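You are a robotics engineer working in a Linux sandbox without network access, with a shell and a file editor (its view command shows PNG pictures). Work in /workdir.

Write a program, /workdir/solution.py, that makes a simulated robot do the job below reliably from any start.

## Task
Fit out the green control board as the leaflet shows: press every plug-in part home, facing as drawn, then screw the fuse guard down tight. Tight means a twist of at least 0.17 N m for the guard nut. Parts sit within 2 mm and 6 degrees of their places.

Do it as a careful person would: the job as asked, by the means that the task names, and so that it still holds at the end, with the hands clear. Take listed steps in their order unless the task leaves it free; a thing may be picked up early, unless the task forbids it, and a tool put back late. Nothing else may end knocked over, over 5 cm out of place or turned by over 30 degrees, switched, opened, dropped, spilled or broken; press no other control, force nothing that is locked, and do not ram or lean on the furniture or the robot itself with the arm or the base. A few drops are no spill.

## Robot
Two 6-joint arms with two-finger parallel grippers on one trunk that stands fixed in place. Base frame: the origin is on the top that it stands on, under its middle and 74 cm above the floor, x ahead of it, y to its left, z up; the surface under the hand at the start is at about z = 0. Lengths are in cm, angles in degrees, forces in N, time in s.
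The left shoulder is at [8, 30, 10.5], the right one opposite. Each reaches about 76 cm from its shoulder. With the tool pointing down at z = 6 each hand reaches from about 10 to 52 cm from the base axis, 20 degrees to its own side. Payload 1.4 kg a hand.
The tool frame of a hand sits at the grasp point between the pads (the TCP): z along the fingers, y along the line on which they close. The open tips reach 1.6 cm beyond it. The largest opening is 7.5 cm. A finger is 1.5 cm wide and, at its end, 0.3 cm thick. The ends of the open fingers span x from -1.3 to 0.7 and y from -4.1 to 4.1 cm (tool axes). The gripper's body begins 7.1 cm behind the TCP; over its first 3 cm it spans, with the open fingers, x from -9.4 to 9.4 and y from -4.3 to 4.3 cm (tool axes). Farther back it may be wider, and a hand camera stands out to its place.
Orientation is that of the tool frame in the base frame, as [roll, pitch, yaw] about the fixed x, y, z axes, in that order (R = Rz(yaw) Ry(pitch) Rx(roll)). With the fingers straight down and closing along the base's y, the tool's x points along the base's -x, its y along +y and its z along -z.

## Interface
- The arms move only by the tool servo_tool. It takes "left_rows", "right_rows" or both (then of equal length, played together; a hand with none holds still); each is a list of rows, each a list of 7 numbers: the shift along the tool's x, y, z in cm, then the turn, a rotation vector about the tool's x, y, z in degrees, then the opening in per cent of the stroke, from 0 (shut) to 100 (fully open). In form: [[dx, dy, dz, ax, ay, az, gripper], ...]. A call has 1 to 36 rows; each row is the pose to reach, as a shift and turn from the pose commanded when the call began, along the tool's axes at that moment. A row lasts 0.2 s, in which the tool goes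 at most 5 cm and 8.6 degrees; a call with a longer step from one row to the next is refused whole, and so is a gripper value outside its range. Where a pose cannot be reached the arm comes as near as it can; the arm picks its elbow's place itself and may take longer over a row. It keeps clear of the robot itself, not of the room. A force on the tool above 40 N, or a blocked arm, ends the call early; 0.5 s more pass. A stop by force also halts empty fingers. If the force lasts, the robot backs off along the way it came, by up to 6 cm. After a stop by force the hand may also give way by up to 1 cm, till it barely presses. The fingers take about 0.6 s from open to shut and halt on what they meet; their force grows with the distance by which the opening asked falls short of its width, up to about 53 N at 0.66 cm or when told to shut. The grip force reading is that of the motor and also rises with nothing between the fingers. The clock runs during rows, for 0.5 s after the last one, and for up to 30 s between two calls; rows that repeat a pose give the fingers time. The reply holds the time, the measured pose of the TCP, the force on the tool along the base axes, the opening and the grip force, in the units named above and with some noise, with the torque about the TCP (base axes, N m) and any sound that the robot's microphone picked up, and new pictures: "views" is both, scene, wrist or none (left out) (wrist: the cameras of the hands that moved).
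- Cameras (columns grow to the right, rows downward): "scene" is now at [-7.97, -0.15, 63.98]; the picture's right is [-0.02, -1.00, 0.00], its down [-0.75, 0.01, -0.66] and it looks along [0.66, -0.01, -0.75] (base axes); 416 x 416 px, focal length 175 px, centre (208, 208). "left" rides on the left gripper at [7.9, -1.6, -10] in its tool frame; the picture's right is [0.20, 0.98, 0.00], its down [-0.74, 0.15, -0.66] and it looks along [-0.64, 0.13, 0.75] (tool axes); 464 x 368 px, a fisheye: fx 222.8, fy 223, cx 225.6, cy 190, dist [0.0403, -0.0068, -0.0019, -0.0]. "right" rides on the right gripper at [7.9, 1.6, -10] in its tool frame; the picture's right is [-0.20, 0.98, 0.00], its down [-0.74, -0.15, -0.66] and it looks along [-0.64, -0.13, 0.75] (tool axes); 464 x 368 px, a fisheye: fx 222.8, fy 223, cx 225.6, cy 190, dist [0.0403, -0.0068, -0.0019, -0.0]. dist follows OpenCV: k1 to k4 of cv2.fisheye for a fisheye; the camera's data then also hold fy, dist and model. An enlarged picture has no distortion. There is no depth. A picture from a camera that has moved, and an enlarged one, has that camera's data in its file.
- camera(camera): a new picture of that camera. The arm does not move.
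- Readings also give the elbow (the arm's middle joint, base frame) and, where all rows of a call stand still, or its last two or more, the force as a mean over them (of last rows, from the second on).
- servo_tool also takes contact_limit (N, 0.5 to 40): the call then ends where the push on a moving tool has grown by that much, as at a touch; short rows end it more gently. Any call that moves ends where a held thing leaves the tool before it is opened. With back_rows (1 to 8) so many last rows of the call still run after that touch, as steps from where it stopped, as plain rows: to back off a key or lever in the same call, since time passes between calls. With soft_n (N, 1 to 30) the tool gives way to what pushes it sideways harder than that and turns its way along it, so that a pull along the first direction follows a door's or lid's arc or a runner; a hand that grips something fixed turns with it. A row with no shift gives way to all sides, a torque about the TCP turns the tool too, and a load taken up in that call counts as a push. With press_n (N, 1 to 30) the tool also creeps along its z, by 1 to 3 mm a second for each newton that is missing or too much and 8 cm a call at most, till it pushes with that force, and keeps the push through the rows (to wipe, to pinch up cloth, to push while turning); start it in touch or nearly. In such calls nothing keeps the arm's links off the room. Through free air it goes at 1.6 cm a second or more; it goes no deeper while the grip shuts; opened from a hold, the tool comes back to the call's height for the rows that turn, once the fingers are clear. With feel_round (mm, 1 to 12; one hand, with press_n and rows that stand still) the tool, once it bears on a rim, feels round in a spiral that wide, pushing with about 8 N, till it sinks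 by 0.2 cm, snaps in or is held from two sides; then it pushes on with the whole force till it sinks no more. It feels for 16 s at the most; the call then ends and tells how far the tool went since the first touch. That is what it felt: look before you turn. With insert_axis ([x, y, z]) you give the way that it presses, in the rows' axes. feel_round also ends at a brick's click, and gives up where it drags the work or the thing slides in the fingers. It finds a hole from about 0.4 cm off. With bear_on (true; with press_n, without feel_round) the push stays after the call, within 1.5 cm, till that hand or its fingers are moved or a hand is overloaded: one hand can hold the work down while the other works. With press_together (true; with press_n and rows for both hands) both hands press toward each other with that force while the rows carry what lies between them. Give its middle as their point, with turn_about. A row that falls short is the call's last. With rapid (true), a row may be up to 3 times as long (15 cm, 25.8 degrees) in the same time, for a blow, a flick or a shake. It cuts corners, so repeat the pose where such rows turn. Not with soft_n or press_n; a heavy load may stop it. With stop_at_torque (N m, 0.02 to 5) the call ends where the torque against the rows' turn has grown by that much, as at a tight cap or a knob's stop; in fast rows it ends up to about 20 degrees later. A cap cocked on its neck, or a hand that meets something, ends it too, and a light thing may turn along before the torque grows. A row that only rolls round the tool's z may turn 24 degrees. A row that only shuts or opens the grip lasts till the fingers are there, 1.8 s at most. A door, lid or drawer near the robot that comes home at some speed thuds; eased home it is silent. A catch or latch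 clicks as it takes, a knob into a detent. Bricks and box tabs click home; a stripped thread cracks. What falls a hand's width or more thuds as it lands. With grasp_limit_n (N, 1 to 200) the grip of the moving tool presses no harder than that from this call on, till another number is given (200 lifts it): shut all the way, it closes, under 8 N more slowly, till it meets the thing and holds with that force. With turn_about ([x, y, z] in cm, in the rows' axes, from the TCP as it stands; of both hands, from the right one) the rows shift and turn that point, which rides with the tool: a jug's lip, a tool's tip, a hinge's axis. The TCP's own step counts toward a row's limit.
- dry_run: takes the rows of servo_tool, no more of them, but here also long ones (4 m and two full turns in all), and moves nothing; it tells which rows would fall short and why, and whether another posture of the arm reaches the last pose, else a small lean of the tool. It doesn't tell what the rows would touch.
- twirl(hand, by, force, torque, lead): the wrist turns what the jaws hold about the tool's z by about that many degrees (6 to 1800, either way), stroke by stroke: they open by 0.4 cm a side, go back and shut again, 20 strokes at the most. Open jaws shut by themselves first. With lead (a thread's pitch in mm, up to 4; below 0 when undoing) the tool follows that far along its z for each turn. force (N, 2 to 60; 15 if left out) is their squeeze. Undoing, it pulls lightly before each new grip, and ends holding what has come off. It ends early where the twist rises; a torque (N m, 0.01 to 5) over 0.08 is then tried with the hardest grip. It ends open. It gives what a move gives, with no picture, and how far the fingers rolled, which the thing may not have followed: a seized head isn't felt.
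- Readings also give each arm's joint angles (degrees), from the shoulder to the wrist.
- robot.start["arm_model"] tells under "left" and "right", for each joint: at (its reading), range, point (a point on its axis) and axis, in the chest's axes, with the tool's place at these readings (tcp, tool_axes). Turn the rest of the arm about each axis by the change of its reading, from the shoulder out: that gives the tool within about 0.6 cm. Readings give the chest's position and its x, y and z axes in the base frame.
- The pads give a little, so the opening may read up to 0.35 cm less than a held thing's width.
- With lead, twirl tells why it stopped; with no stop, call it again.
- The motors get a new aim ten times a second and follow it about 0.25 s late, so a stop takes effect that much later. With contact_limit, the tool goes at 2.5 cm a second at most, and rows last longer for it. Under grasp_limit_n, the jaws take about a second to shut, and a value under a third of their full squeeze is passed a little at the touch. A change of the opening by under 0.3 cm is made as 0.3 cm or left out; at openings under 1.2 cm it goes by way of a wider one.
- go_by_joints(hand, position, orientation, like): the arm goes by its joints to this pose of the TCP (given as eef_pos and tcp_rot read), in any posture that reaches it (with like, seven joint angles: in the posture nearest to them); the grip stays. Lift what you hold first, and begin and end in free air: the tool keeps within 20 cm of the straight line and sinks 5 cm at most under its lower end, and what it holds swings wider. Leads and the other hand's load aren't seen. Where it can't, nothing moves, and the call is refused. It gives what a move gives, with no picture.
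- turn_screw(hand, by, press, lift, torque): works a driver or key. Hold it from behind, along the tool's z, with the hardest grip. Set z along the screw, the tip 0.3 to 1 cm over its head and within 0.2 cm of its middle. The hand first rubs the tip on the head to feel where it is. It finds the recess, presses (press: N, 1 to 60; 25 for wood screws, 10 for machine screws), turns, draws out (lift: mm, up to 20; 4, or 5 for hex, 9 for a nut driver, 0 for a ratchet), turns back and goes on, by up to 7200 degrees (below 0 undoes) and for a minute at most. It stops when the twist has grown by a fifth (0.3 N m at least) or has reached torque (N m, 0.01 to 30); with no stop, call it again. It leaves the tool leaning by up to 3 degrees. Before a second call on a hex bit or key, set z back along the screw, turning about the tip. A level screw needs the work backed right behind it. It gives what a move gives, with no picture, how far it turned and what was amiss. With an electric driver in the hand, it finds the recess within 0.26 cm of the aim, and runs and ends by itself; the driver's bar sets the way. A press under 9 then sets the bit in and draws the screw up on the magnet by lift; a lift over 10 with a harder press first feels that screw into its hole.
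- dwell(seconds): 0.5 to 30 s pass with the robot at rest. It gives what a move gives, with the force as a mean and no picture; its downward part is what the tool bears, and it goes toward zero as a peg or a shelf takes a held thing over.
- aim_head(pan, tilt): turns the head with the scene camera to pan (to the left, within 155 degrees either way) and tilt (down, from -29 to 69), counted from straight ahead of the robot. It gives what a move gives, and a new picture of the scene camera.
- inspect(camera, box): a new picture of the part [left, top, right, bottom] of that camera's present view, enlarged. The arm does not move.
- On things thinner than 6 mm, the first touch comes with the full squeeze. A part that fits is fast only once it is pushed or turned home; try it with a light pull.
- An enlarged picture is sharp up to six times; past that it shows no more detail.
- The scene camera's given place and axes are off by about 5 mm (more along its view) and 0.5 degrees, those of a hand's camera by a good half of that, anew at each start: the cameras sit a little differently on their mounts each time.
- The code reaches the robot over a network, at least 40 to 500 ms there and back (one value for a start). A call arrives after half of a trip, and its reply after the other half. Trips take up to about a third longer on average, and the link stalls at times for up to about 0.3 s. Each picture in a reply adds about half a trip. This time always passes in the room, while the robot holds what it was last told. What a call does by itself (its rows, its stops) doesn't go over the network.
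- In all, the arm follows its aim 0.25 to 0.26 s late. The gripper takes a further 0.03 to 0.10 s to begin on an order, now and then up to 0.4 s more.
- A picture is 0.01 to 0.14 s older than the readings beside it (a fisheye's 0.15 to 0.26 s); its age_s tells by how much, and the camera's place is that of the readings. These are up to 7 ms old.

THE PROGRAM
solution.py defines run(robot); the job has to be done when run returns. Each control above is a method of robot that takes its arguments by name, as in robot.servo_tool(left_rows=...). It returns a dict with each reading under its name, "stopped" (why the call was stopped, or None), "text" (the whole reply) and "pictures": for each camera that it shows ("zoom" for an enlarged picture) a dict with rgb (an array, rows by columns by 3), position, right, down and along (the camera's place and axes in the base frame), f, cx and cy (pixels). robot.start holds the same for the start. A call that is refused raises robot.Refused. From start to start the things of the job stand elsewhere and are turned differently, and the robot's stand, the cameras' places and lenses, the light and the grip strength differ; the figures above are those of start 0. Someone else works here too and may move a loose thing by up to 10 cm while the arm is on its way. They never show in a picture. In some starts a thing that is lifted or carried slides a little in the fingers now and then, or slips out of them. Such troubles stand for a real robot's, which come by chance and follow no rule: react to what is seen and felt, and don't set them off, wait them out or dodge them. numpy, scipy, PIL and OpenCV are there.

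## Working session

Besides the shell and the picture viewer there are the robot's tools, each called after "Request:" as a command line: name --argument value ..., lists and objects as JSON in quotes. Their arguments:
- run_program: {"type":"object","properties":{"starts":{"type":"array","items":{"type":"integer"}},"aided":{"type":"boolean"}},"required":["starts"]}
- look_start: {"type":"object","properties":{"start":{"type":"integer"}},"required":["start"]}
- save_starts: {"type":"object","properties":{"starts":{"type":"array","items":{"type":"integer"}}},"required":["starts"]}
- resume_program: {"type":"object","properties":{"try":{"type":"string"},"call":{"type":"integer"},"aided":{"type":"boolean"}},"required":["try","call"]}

Start 0 reads:
clock: 0.0
left_eef_pos: [40.02, 29.24, 11.53]
left_tcp_rot: [-179.0, 0.2, -179.4]
left_wrist_force: [1.0, -0.1, 0.2]
left_moment: [-0.01, -0.01, 0.01]
left_gripper_width: 7.5
left_finger_force: 0.1
left_joint angles: [0.6, 24.9, 0.0, 76.3, 78.6, 89.0, 1.2]
left_elbow: [19.1, 29.91, 34.41]
right_eef_pos: [39.98, -29.34, 12.29]
right_tcp_rot: [179.1, -0.3, 179.6]
right_wrist_force: [1.0, 0.1, -0.1]
right_moment: [-0.02, 0.0, -0.01]
right_gripper_width: 7.5
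right_finger_force: 0.2
right_joint angles: [0.5, 25.5, 0.0, 73.8, 81.0, 89.1, 0.9]
right_elbow: [19.42, -29.91, 34.32]
chest position: [-0.0, 0.01, 10.48]
chest axes: [[1.0, 0.0, 0.0], [0.0, 1.0, 0.0], [0.0, 0.0, 1.0]]
head pan, tilt: [-1.0, 49.0]
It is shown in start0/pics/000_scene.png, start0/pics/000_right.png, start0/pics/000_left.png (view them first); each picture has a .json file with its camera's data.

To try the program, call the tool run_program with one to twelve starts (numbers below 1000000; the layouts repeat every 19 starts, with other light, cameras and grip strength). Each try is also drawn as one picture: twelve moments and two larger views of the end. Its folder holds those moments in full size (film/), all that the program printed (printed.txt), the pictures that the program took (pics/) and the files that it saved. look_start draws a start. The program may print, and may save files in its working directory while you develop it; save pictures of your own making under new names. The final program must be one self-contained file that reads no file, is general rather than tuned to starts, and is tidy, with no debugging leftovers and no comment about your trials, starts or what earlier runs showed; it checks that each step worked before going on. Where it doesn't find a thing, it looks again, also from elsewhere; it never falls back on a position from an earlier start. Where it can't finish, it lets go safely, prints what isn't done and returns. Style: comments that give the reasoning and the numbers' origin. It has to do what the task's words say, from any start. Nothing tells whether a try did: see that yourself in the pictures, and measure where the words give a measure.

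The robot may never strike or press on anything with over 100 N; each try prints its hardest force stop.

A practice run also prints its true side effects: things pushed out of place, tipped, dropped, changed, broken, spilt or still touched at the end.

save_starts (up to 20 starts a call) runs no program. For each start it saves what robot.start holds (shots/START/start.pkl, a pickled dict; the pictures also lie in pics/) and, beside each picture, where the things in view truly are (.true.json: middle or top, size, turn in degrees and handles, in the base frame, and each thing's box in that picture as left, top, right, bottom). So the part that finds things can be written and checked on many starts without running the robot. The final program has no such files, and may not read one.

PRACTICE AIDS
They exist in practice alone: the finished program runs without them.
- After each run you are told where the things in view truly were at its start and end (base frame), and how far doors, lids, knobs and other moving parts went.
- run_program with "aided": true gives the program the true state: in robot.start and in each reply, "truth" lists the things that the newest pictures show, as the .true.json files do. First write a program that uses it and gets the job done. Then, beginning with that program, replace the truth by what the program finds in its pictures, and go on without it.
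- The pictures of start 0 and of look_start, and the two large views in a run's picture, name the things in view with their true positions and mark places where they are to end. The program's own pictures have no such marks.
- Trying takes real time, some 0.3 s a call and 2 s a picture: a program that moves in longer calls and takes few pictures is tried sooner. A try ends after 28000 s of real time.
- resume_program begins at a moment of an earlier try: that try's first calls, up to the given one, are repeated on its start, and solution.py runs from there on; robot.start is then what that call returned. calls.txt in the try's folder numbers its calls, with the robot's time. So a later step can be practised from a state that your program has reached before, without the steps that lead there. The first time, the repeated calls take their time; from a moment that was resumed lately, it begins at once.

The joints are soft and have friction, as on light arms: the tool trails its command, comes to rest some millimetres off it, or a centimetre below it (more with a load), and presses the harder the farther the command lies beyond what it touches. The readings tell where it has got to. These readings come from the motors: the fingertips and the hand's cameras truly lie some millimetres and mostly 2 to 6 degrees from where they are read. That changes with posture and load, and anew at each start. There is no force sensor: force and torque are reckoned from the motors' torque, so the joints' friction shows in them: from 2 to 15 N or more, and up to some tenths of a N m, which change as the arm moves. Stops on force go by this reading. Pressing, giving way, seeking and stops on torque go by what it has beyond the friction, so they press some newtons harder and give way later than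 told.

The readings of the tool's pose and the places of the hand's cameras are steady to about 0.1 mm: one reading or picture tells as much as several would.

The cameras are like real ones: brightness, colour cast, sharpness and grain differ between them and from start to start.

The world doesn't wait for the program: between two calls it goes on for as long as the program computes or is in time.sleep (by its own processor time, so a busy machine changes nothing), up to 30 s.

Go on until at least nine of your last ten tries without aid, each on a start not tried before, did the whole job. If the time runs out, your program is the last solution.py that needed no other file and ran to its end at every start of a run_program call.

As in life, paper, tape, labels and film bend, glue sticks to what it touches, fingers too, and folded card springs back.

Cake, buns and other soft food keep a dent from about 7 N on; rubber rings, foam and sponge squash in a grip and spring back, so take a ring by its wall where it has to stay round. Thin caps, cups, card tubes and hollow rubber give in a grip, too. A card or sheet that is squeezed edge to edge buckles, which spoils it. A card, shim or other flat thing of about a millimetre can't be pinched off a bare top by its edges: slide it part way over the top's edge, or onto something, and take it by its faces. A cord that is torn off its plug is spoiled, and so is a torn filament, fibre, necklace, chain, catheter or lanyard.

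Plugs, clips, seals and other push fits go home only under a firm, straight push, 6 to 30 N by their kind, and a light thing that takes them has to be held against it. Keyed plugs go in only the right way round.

```bash
cd /workdir; ls -laR . | head -50; cat start0/pics/*.json; nproc; free -g; python3 -V; pip list 2>/dev/null
```

```text
.:
total 16
drwxr-xr-x  4 agent agent 4096 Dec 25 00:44 .
drwxr-xr-x 22 root  root  4096 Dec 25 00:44 ..
drwxr-xr-x  2 agent agent 4096 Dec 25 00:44 pics
drwxr-xr-x  3 agent agent 4096 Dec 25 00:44 start0

./pics:
total 8
drwxr-xr-x 2 agent agent 4096 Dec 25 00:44 .
drwxr-xr-x 4 agent agent 4096 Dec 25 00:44 ..

./start0:
total 12
drwxr-xr-x 3 agent agent 4096 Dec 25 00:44 .
drwxr-xr-x 4 agent agent 4096 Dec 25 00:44 ..
drwxr-xr-x 2 agent agent 4096 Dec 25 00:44 pics

./start0/pics:
total 760
drwxr-xr-x 2 agent agent   4096 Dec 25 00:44 .
drwxr-xr-x 3 agent agent   4096 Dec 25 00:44 ..
-rw-r--r-- 1 agent agent    270 Jan  1  1970 000_left.json
-rw-r--r-- 1 agent agent 256504 Jan  1  1970 000_left.png
-rw-r--r-- 1 agent agent    271 Jan  1  1970 000_right.json
-rw-r--r-- 1 agent agent 230836 Jan  1  1970 000_right.png
-rw-r--r-- 1 agent agent    195 Jan  1  1970 000_scene.json
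-rw-r--r-- 1 agent agent 263527 Jan  1  1970 000_scene.png
{"position": [32.01, 27.71, 21.62], "right": [-0.2114, 0.9772, -0.019], "down": [0.7357, 0.1719, 0.6551], "along": [0.6434, 0.1245, -0.7553], "f": 222.8, "cx": 225.6, "cy": 190.0, "fy": 223.0, "dist": [0.0403, -0.0068, -0.0019, -0.0], "model": "fisheye", "age_s": 0.186}{"position": [32.17, -27.86, 22.35], "right": [0.2103, 0.9775, 0.0133], "down": [0.742, -0.1684, 0.6488], "along": [0.6366, -0.1266, -0.7607], "f": 222.8, "cx": 225.6, "cy": 190.0, "fy": 223.0, "dist": [0.0403, -0.0068, -0.0019, -0.0], "model": "fisheye", "age_s": 0.237}{"position": [-7.97, -0.15, 63.98], "right": [-0.0182, -0.9998, 0.0], "down": [-0.7542, 0.0137, -0.6565], "along": [0.6564, -0.0119, -0.7543], "f": 174.8, "cx": 208.0, "cy": 208.0, "age_s": 0.03}2
               total        used        free      shared  buff/cache   available
Mem:               3           0           3           0           0           3
Swap:              0           0           0
Python 3.13.15
```

View /workdir/start0/pics/000_scene.png

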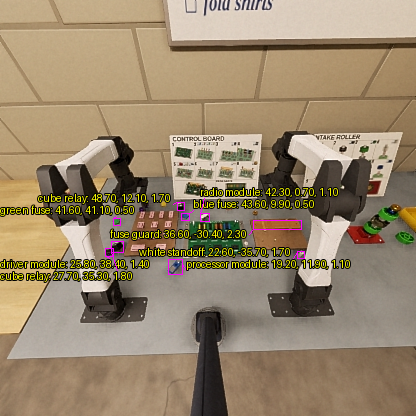

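View /workdir/start0/pics/000_right.png

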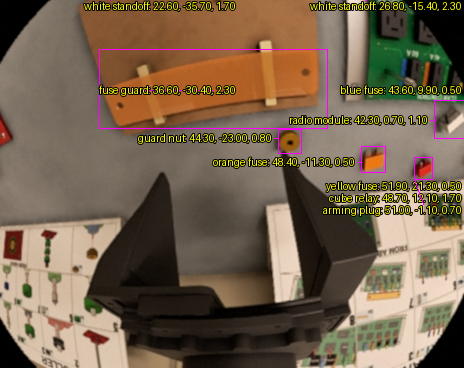

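View /workdir/start0/pics/000_left.png

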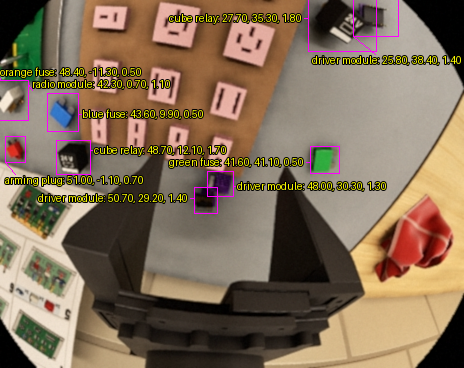

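Request:
save_starts --starts '[0,1,2,3,4,5,6,7,8,9,10,11,12,13,14,15,16,17,18]'

```text
shots/0: start.pkl, pics/000_scene.true.json, pics/000_right.true.json, pics/000_left.true.json
shots/1: start.pkl, pics/000_scene.true.json, pics/000_right.true.json, pics/000_left.true.json
shots/2: start.pkl, pics/000_scene.true.json, pics/000_right.true.json, pics/000_left.true.json
shots/3: start.pkl, pics/000_scene.true.json, pics/000_right.true.json, pics/000_left.true.json
shots/4: start.pkl, pics/000_scene.true.json, pics/000_right.true.json, pics/000_left.true.json
shots/5: start.pkl, pics/000_scene.true.json, pics/000_right.true.json, pics/000_left.true.json
shots/6: start.pkl, pics/000_scene.true.json, pics/000_right.true.json, pics/000_left.true.json
shots/7: start.pkl, pics/000_scene.true.json, pics/000_right.true.json, pics/000_left.true.json
shots/8: start.pkl, pics/000_scene.true.json, pics/000_right.true.json, pics/000_left.true.json
shots/9: start.pkl, pics/000_scene.true.json, pics/000_right.true.json, pics/000_left.true.json
shots/10: start.pkl, pics/000_scene.true.json, pics/000_right.true.json, pics/000_left.true.json
shots/11: start.pkl, pics/000_scene.true.json, pics/000_right.true.json, pics/000_left.true.json
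shots/12: start.pkl, pics/000_scene.true.json, pics/000_right.true.json, pics/000_left.true.json
shots/13: start.pkl, pics/000_scene.true.json, pics/000_right.true.json, pics/000_left.true.json
shots/14: start.pkl, pics/000_scene.true.json, pics/000_right.true.json, pics/000_left.true.json
shots/15: start.pkl, pics/000_scene.true.json, pics/000_right.true.json, pics/000_left.true.json
shots/16: start.pkl, pics/000_scene.true.json, pics/000_right.true.json, pics/000_left.true.json
shots/17: start.pkl, pics/000_scene.true.json, pics/000_right.true.json, pics/000_left.true.json
shots/18: start.pkl, pics/000_scene.true.json, pics/000_right.true.json, pics/000_left.true.json
```

Request:
look_start --start 1

```text
clock: 0.0
left_eef_pos: [40.0, 29.21, 11.54]
left_tcp_rot: [-179.0, 0.2, -179.7]
left_wrist_force: [-0.7, -1.0, 0.0]
left_moment: [0.02, -0.01, 0.01]
left_gripper_width: 7.51
left_finger_force: 0.0
left_joint angles: [0.7, 24.9, 0.0, 76.3, 78.6, 89.0, 1.0]
left_elbow: [19.09, 29.81, 34.38]
right_eef_pos: [40.02, -29.34, 12.23]
right_tcp_rot: [179.0, -0.3, 179.7]
right_wrist_force: [-0.9, 0.1, 0.0]
right_moment: [0.0, 0.01, 0.0]
right_gripper_width: 7.51
right_finger_force: 0.1
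right_joint angles: [0.5, 25.6, 0.0, 73.8, 80.9, 89.0, 0.9]
right_elbow: [19.41, -29.91, 34.29]
chest position: [-0.02, -0.02, 10.49]
chest axes: [[1.0, 0.0, 0.0], [0.0, 1.0, 0.0], [0.0, 0.0, 1.0]]
head pan, tilt: [-13.9, 65.3]
pictures: runs/002_start1/pics/000_scene.png, runs/002_start1/pics/000_right.png, runs/002_start1/pics/000_left.png
```

```bash
cd /workdir; ls -R shots/0 runs; cat shots/0/pics/000_scene.true.json; echo; cat shots/0/pics/000_left.true.json; echo; cat shots/0/pics/000_right.true.json; python3 -c "
import pickle
d=pickle.load(open('shots/0/start.pkl','rb'))
for k,v in d.items():
    if k=='pictures':
        for c,p in v.items(): print(c,{a:(b.shape if hasattr(b,'shape') else b) for a,b in p.items()})
    else: print(k,v)
import cv2, scipy, numpy; print(cv2.__version__, scipy.__version__, numpy.__version__)
"
```

```text
runs:
002_start1

runs/002_start1:
pics

runs/002_start1/pics:
000_left.json
000_left.png
000_right.json
000_right.png
000_scene.json
000_scene.png

shots/0:
pics
start.pkl

shots/0/pics:
000_left.json
000_left.png
000_left.true.json
000_right.json
000_right.png
000_right.true.json
000_scene.json
000_scene.png
000_scene.true.json
{"time_s": 0.0, "things": [{"name": "white standoff", "centre": [26.8, -15.4, 2.3], "size": [1.3, 1.3, 3.4], "yaw": -126.0, "tilt": 0, "foot_top_z": [0.6, 4.0]}, {"name": "white standoff", "centre": [22.6, -35.7, 1.7], "size": [1.3, 1.3, 3.4], "yaw": 45.0, "tilt": 0, "foot_top_z": [0.0, 3.4], "box": [297, 251, 304, 258]}, {"name": "fuse guard", "centre": [36.6, -30.4, 2.3], "size": [20.0, 4.2, 0.4], "yaw": -90.0, "tilt": 0, "foot_top_z": [2.1, 2.5], "box": [253, 220, 301, 229]}, {"name": "yellow fuse", "centre": [51.9, 21.3, 0.5], "size": [0.9, 2.9, 2.9], "yaw": 101.0, "tilt": 90, "foot_top_z": [0.0, 0.9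]}, {"name": "green fuse", "centre": [41.6, 41.1, 0.5], "size": [0.9, 2.9, 2.9], "yaw": 111.0, "tilt": 90, "foot_top_z": [0.0, 0.9], "box": [113, 218, 120, 225]}, {"name": "orange fuse", "centre": [48.4, -11.3, 0.5], "size": [0.9, 2.9, 2.9], "yaw": -171.0, "tilt": 90, "foot_top_z": [0.0, 0.9]}, {"name": "blue fuse", "centre": [43.6, 9.9, 0.5], "size": [0.9, 2.9, 2.9], "yaw": 146.0, "tilt": 90, "foot_top_z": [0.0, 0.9], "box": [181, 213, 189, 220]}, {"name": "driver module", "centre": [48.0, 30.3, 1.3], "size": [2.0, 2.6, 2.7], "yaw": -1.0, "tilt": 61, "foot_top_z": [-0.2, 2.9]}, {"name": "driver module", "centre": [25.8, 38.4, 1.4], "size": [2.0, 2.6, 2.7], "yaw": -159.0, "tilt": 180, "foot_top_z": [0.0, 2.7], "box": [105, 248, 113, 256]}, {"name": "driver module", "centre": [50.7, 29.2, 1.4], "size": [2.0, 2.6, 2.7], "yaw": -169.0, "tilt": 180, "foot_top_z": [0.0, 2.7]}, {"name": "cube relay", "centre": [27.7, 35.3, 1.8], "size": [2.8, 2.8, 3.3], "yaw": 89.0, "tilt": 34, "foot_top_z": [-0.7, 4.3], "box": [111, 241, 123, 252]}, {"name": "cube relay", "centre": [48.7, 12.1, 1.7], "size": [2.8, 2.8, 3.3], "yaw": 96.0, "tilt": 0, "foot_top_z": [0.0, 3.3], "box": [177, 202, 184, 210]}, {"name": "processor module", "centre": [19.2, 11.9, 1.1], "size": [5.7, 2.2, 2.2], "yaw": 144.0, "tilt": 0, "foot_top_z": [0.0, 2.2], "box": [168, 259, 182, 274]}, {"name": "radio module", "centre": [42.3, 0.7, 1.1], "size": [3.4, 2.2, 3.8], "yaw": -52.0, "tilt": 90, "foot_top_z": [0.0, 2.2], "box": [200, 213, 209, 221]}, {"name": "arming plug", "centre": [51.0, -1.1, 0.7], "size": [2.6, 1.4, 3.5], "yaw": 114.0, "tilt": 90, "foot_top_z": [0.0, 1.4]}, {"name": "guard nut", "centre": [44.3, -23.0, 0.8], "size": [2.3, 2.3, 1.5], "yaw": -16.0, "tilt": 0, "foot_top_z": [0.0, 1.5]}]}
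{"time_s": 0.0, "things": [{"name": "white standoff", "centre": [26.8, -15.4, 2.3], "size": [1.3, 1.3, 3.4], "yaw": -126.0, "tilt": 0, "foot_top_z": [0.6, 4.0]}, {"name": "white standoff", "centre": [22.6, -35.7, 1.7], "size": [1.3, 1.3, 3.4], "yaw": 45.0, "tilt": 0, "foot_top_z": [0.0, 3.4]}, {"name": "fuse guard", "centre": [36.6, -30.4, 2.3], "size": [20.0, 4.2, 0.4], "yaw": -90.0, "tilt": 0, "foot_top_z": [2.1, 2.5]}, {"name": "yellow fuse", "centre": [51.9, 21.3, 0.5], "size": [0.9, 2.9, 2.9], "yaw": 101.0, "tilt": 90, "foot_top_z": [0.0, 0.9]}, {"name": "green fuse", "centre": [41.6, 41.1, 0.5], "size": [0.9, 2.9, 2.9], "yaw": 111.0, "tilt": 90, "foot_top_z": [0.0, 0.9], "box": [310, 146, 339, 173]}, {"name": "orange fuse", "centre": [48.4, -11.3, 0.5], "size": [0.9, 2.9, 2.9], "yaw": -171.0, "tilt": 90, "foot_top_z": [0.0, 0.9], "box": [-30, 113, -11, 139]}, {"name": "blue fuse", "centre": [43.6, 9.9, 0.5], "size": [0.9, 2.9, 2.9], "yaw": 146.0, "tilt": 90, "foot_top_z": [0.0, 0.9], "box": [47, 93, 78, 131]}, {"name": "driver module", "centre": [48.0, 30.3, 1.3], "size": [2.0, 2.6, 2.7], "yaw": -1.0, "tilt": 61, "foot_top_z": [-0.2, 2.9], "box": [207, 171, 233, 196]}, {"name": "driver module", "centre": [25.8, 38.4, 1.4], "size": [2.0, 2.6, 2.7], "yaw": -159.0, "tilt": 180, "foot_top_z": [0.0, 2.7], "box": [353, -3, 398, 36]}, {"name": "driver module", "centre": [50.7, 29.2, 1.4], "size": [2.0, 2.6, 2.7], "yaw": -169.0, "tilt": 180, "foot_top_z": [0.0, 2.7], "box": [194, 187, 217, 213]}, {"name": "cube relay", "centre": [27.7, 35.3, 1.8], "size": [2.8, 2.8, 3.3], "yaw": 89.0, "tilt": 34, "foot_top_z": [-0.7, 4.3], "box": [308, -11, 376, 51]}, {"name": "cube relay", "centre": [48.7, 12.1, 1.7], "size": [2.8, 2.8, 3.3], "yaw": 96.0, "tilt": 0, "foot_top_z": [0.0, 3.3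], "box": [56, 140, 90, 174]}, {"name": "processor module", "centre": [19.2, 11.9, 1.1], "size": [5.7, 2.2, 2.2], "yaw": 144.0, "tilt": 0, "foot_top_z": [0.0, 2.2]}, {"name": "radio module", "centre": [42.3, 0.7, 1.1], "size": [3.4, 2.2, 3.8], "yaw": -52.0, "tilt": 90, "foot_top_z": [0.0, 2.2], "box": [-10, 80, 28, 120]}, {"name": "arming plug", "centre": [51.0, -1.1, 0.7], "size": [2.6, 1.4, 3.5], "yaw": 114.0, "tilt": 90, "foot_top_z": [0.0, 1.4], "box": [5, 136, 25, 162]}, {"name": "guard nut", "centre": [44.3, -23.0, 0.8], "size": [2.3, 2.3, 1.5], "yaw": -16.0, "tilt": 0, "foot_top_z": [0.0, 1.5]}]}
{"time_s": 0.0, "things": [{"name": "white standoff", "centre": [26.8, -15.4, 2.3], "size": [1.3, 1.3, 3.4], "yaw": -126.0, "tilt": 0, "foot_top_z": [0.6, 4.0], "box": [335, -56, 397, -8]}, {"name": "white standoff", "centre": [22.6, -35.7, 1.7], "size": [1.3, 1.3, 3.4], "yaw": 45.0, "tilt": 0, "foot_top_z": [0.0, 3.4], "box": [84, -63, 139, -23]}, {"name": "fuse guard", "centre": [36.6, -30.4, 2.3], "size": [20.0, 4.2, 0.4], "yaw": -90.0, "tilt": 0, "foot_top_z": [2.1, 2.5], "box": [99, 49, 327, 128]}, {"name": "yellow fuse", "centre": [51.9, 21.3, 0.5], "size": [0.9, 2.9, 2.9], "yaw": 101.0, "tilt": 90, "foot_top_z": [0.0, 0.9], "box": [483, 163, 487, 171]}, {"name": "green fuse", "centre": [41.6, 41.1, 0.5], "size": [0.9, 2.9, 2.9], "yaw": 111.0, "tilt": 90, "foot_top_z": [0.0, 0.9]}, {"name": "orange fuse", "centre": [48.4, -11.3, 0.5], "size": [0.9, 2.9, 2.9], "yaw": -171.0, "tilt": 90, "foot_top_z": [0.0, 0.9], "box": [361, 146, 385, 172]}, {"name": "blue fuse", "centre": [43.6, 9.9, 0.5], "size": [0.9, 2.9, 2.9], "yaw": 146.0, "tilt": 90, "foot_top_z": [0.0, 0.9], "box": [466, 108, 484, 140]}, {"name": "driver module", "centre": [48.0, 30.3, 1.3], "size": [2.0, 2.6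, 2.7], "yaw": -1.0, "tilt": 61, "foot_top_z": [-0.2, 2.9]}, {"name": "driver module", "centre": [25.8, 38.4, 1.4], "size": [2.0, 2.6, 2.7], "yaw": -159.0, "tilt": 180, "foot_top_z": [0.0, 2.7]}, {"name": "driver module", "centre": [50.7, 29.2, 1.4], "size": [2.0, 2.6, 2.7], "yaw": -169.0, "tilt": 180, "foot_top_z": [0.0, 2.7]}, {"name": "cube relay", "centre": [27.7, 35.3, 1.8], "size": [2.8, 2.8, 3.3], "yaw": 89.0, "tilt": 34, "foot_top_z": [-0.7, 4.3]}, {"name": "cube relay", "centre": [48.7, 12.1, 1.7], "size": [2.8, 2.8, 3.3], "yaw": 96.0, "tilt": 0, "foot_top_z": [0.0, 3.3], "box": [467, 141, 487, 170]}, {"name": "processor module", "centre": [19.2, 11.9, 1.1], "size": [5.7, 2.2, 2.2], "yaw": 144.0, "tilt": 0, "foot_top_z": [0.0, 2.2]}, {"name": "radio module", "centre": [42.3, 0.7, 1.1], "size": [3.4, 2.2, 3.8], "yaw": -52.0, "tilt": 90, "foot_top_z": [0.0, 2.2], "box": [434, 100, 467, 138]}, {"name": "arming plug", "centre": [51.0, -1.1, 0.7], "size": [2.6, 1.4, 3.5], "yaw": 114.0, "tilt": 90, "foot_top_z": [0.0, 1.4], "box": [414, 157, 432, 179]}, {"name": "guard nut", "centre": [44.3, -23.0, 0.8], "size": [2.3, 2.3, 1.5], "yaw": -16.0, "tilt": 0, "foot_top_z": [0.0, 1.5], "box": [278, 129, 301, 153]}]}stopped None
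text clock: 0.0
left_eef_pos: [40.02, 29.24, 11.53]
left_tcp_rot: [-179.0, 0.2, -179.4]
left_wrist_force: [1.0, -0.1, 0.2]
left_moment: [-0.01, -0.01, 0.01]
left_gripper_width: 7.5
left_finger_force: 0.1
left_joint angles: [0.6, 24.9, 0.0, 76.3, 78.6, 89.0, 1.2]
left_elbow: [19.1, 29.91, 34.41]
right_eef_pos: [39.98, -29.34, 12.29]
right_tcp_rot: [179.1, -0.3, 179.6]
right_wrist_force: [1.0, 0.1, -0.1]
right_moment: [-0.02, 0.0, -0.01]
right_gripper_width: 7.5
right_finger_force: 0.2
right_joint angles: [0.5, 25.5, 0.0, 73.8, 81.0, 89.1, 0.9]
right_elbow: [19.42, -29.91, 34.32]
chest position: [-0.0, 0.01, 10.48]
chest axes: [[1.0, 0.0, 0.0], [0.0, 1.0, 0.0], [0.0, 0.0, 1.0]]
head pan, tilt: [-1.0, 49.0]
clock 0.0
left_eef_pos [40.02, 29.24, 11.53]
left_tcp_rot [-179.0, 0.2, -179.4]
left_wrist_force [1.0, -0.1, 0.2]
left_moment [-0.01, -0.01, 0.01]
left_gripper_width 7.5
left_finger_force 0.1
left_joint angles [0.6, 24.9, 0.0, 76.3, 78.6, 89.0, 1.2]
left_elbow [19.1, 29.91, 34.41]
right_eef_pos [39.98, -29.34, 12.29]
right_tcp_rot [179.1, -0.3, 179.6]
right_wrist_force [1.0, 0.1, -0.1]
right_moment [-0.02, 0.0, -0.01]
right_gripper_width 7.5
right_finger_force 0.2
right_joint angles [0.5, 25.5, 0.0, 73.8, 81.0, 89.1, 0.9]
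right_elbow [19.42, -29.91, 34.32]
chest position [-0.0, 0.01, 10.48]
chest axes [[1.0, 0.0, 0.0], [0.0, 1.0, 0.0], [0.0, 0.0, 1.0]]
head pan, tilt [-1.0, 49.0]
scene {'position': (3,), 'right': (3,), 'down': (3,), 'along': (3,), 'f': 174.8, 'cx': 208.0, 'cy': 208.0, 'age_s': 0.03, 'rgb': (416, 416, 3)}
right {'position': (3,), 'right': (3,), 'down': (3,), 'along': (3,), 'f': 222.8, 'cx': 225.6, 'cy': 190.0, 'fy': 223.0, 'dist': (4,), 'model': 'fisheye', 'age_s': 0.237, 'rgb': (368, 464, 3)}
left {'position': (3,), 'right': (3,), 'down': (3,), 'along': (3,), 'f': 222.8, 'cx': 225.6, 'cy': 190.0, 'fy': 223.0, 'dist': (4,), 'model': 'fisheye', 'age_s': 0.186, 'rgb': (368, 464, 3)}
arm_model {'left': {'at': [0.63, 24.91, 0.0, 76.29, 78.56, 88.99, 1.18], 'range': [[-148.0, 173.0], [-88.0, 118.0], [0.0, 0.0], [2.0, 175.0], [-88.0, 88.0], [2.0, 178.0], [-118.0, 118.0]], 'point': [[6.0, 30.0, -4.09], [8.0, 29.98, 0.0], [8.0, 29.98, 0.0], [19.12, 29.85, 23.95], [44.32, 29.58, 25.07], [48.3, 29.54, 17.69], [44.36, 29.52, 14.14]], 'axis': [[0.0, 0.0, -1.0], [0.011, 0.9999, 0.0], [0.0, 0.0, 0.0], [0.011, 0.9999, 0.0], [0.011, 0.9999, 0.0], [0.9999, -0.011, 0.0041], [-0.0039, 0.0176, 0.9998]], 'slides': [False, False, False, False, False, False, False], 'tcp': [40.01, 29.24, 1.03], 'tool_axes': [[-0.9999, -0.0097, -0.0038], [-0.0096, 0.9998, -0.0176], [0.0039, -0.0176, -0.9998]]}, 'right': {'at': [0.52, 25.51, 0.0, 73.79, 81.01, 89.07, 0.88], 'range': [[-148.0, 173.0], [-88.0, 118.0], [0.0, 0.0], [2.0, 175.0], [-88.0, 88.0], [2.0, 178.0], [-118.0, 118.0]], 'point': [[6.0, -30.0, -4.09], [8.0, -29.98, 0.0], [8.0, -29.98, 0.0], [19.37, -29.88, 23.83], [44.51, -29.65, 25.79], [48.42, -29.62, 18.37], [44.45, -29.6, 14.86]], 'axis': [[0.0, 0.0, 1.0], [-0.009, 1.0, 0.0], [0.0, 0.0, 0.0],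 [-0.009, 1.0, 0.0], [-0.009, 1.0, 0.0], [-0.9999, -0.009, 0.0054], [-0.0056, 0.0163, -0.9999]], 'slides': [False, False, False, False, False, False, False], 'tcp': [39.98, -29.36, 1.79], 'tool_axes': [[-1.0, 0.0064, 0.0057], [0.0065, 0.9998, 0.0162], [-0.0056, 0.0163, -0.9999]]}}
4.12.0 1.16.1 2.3.5
```

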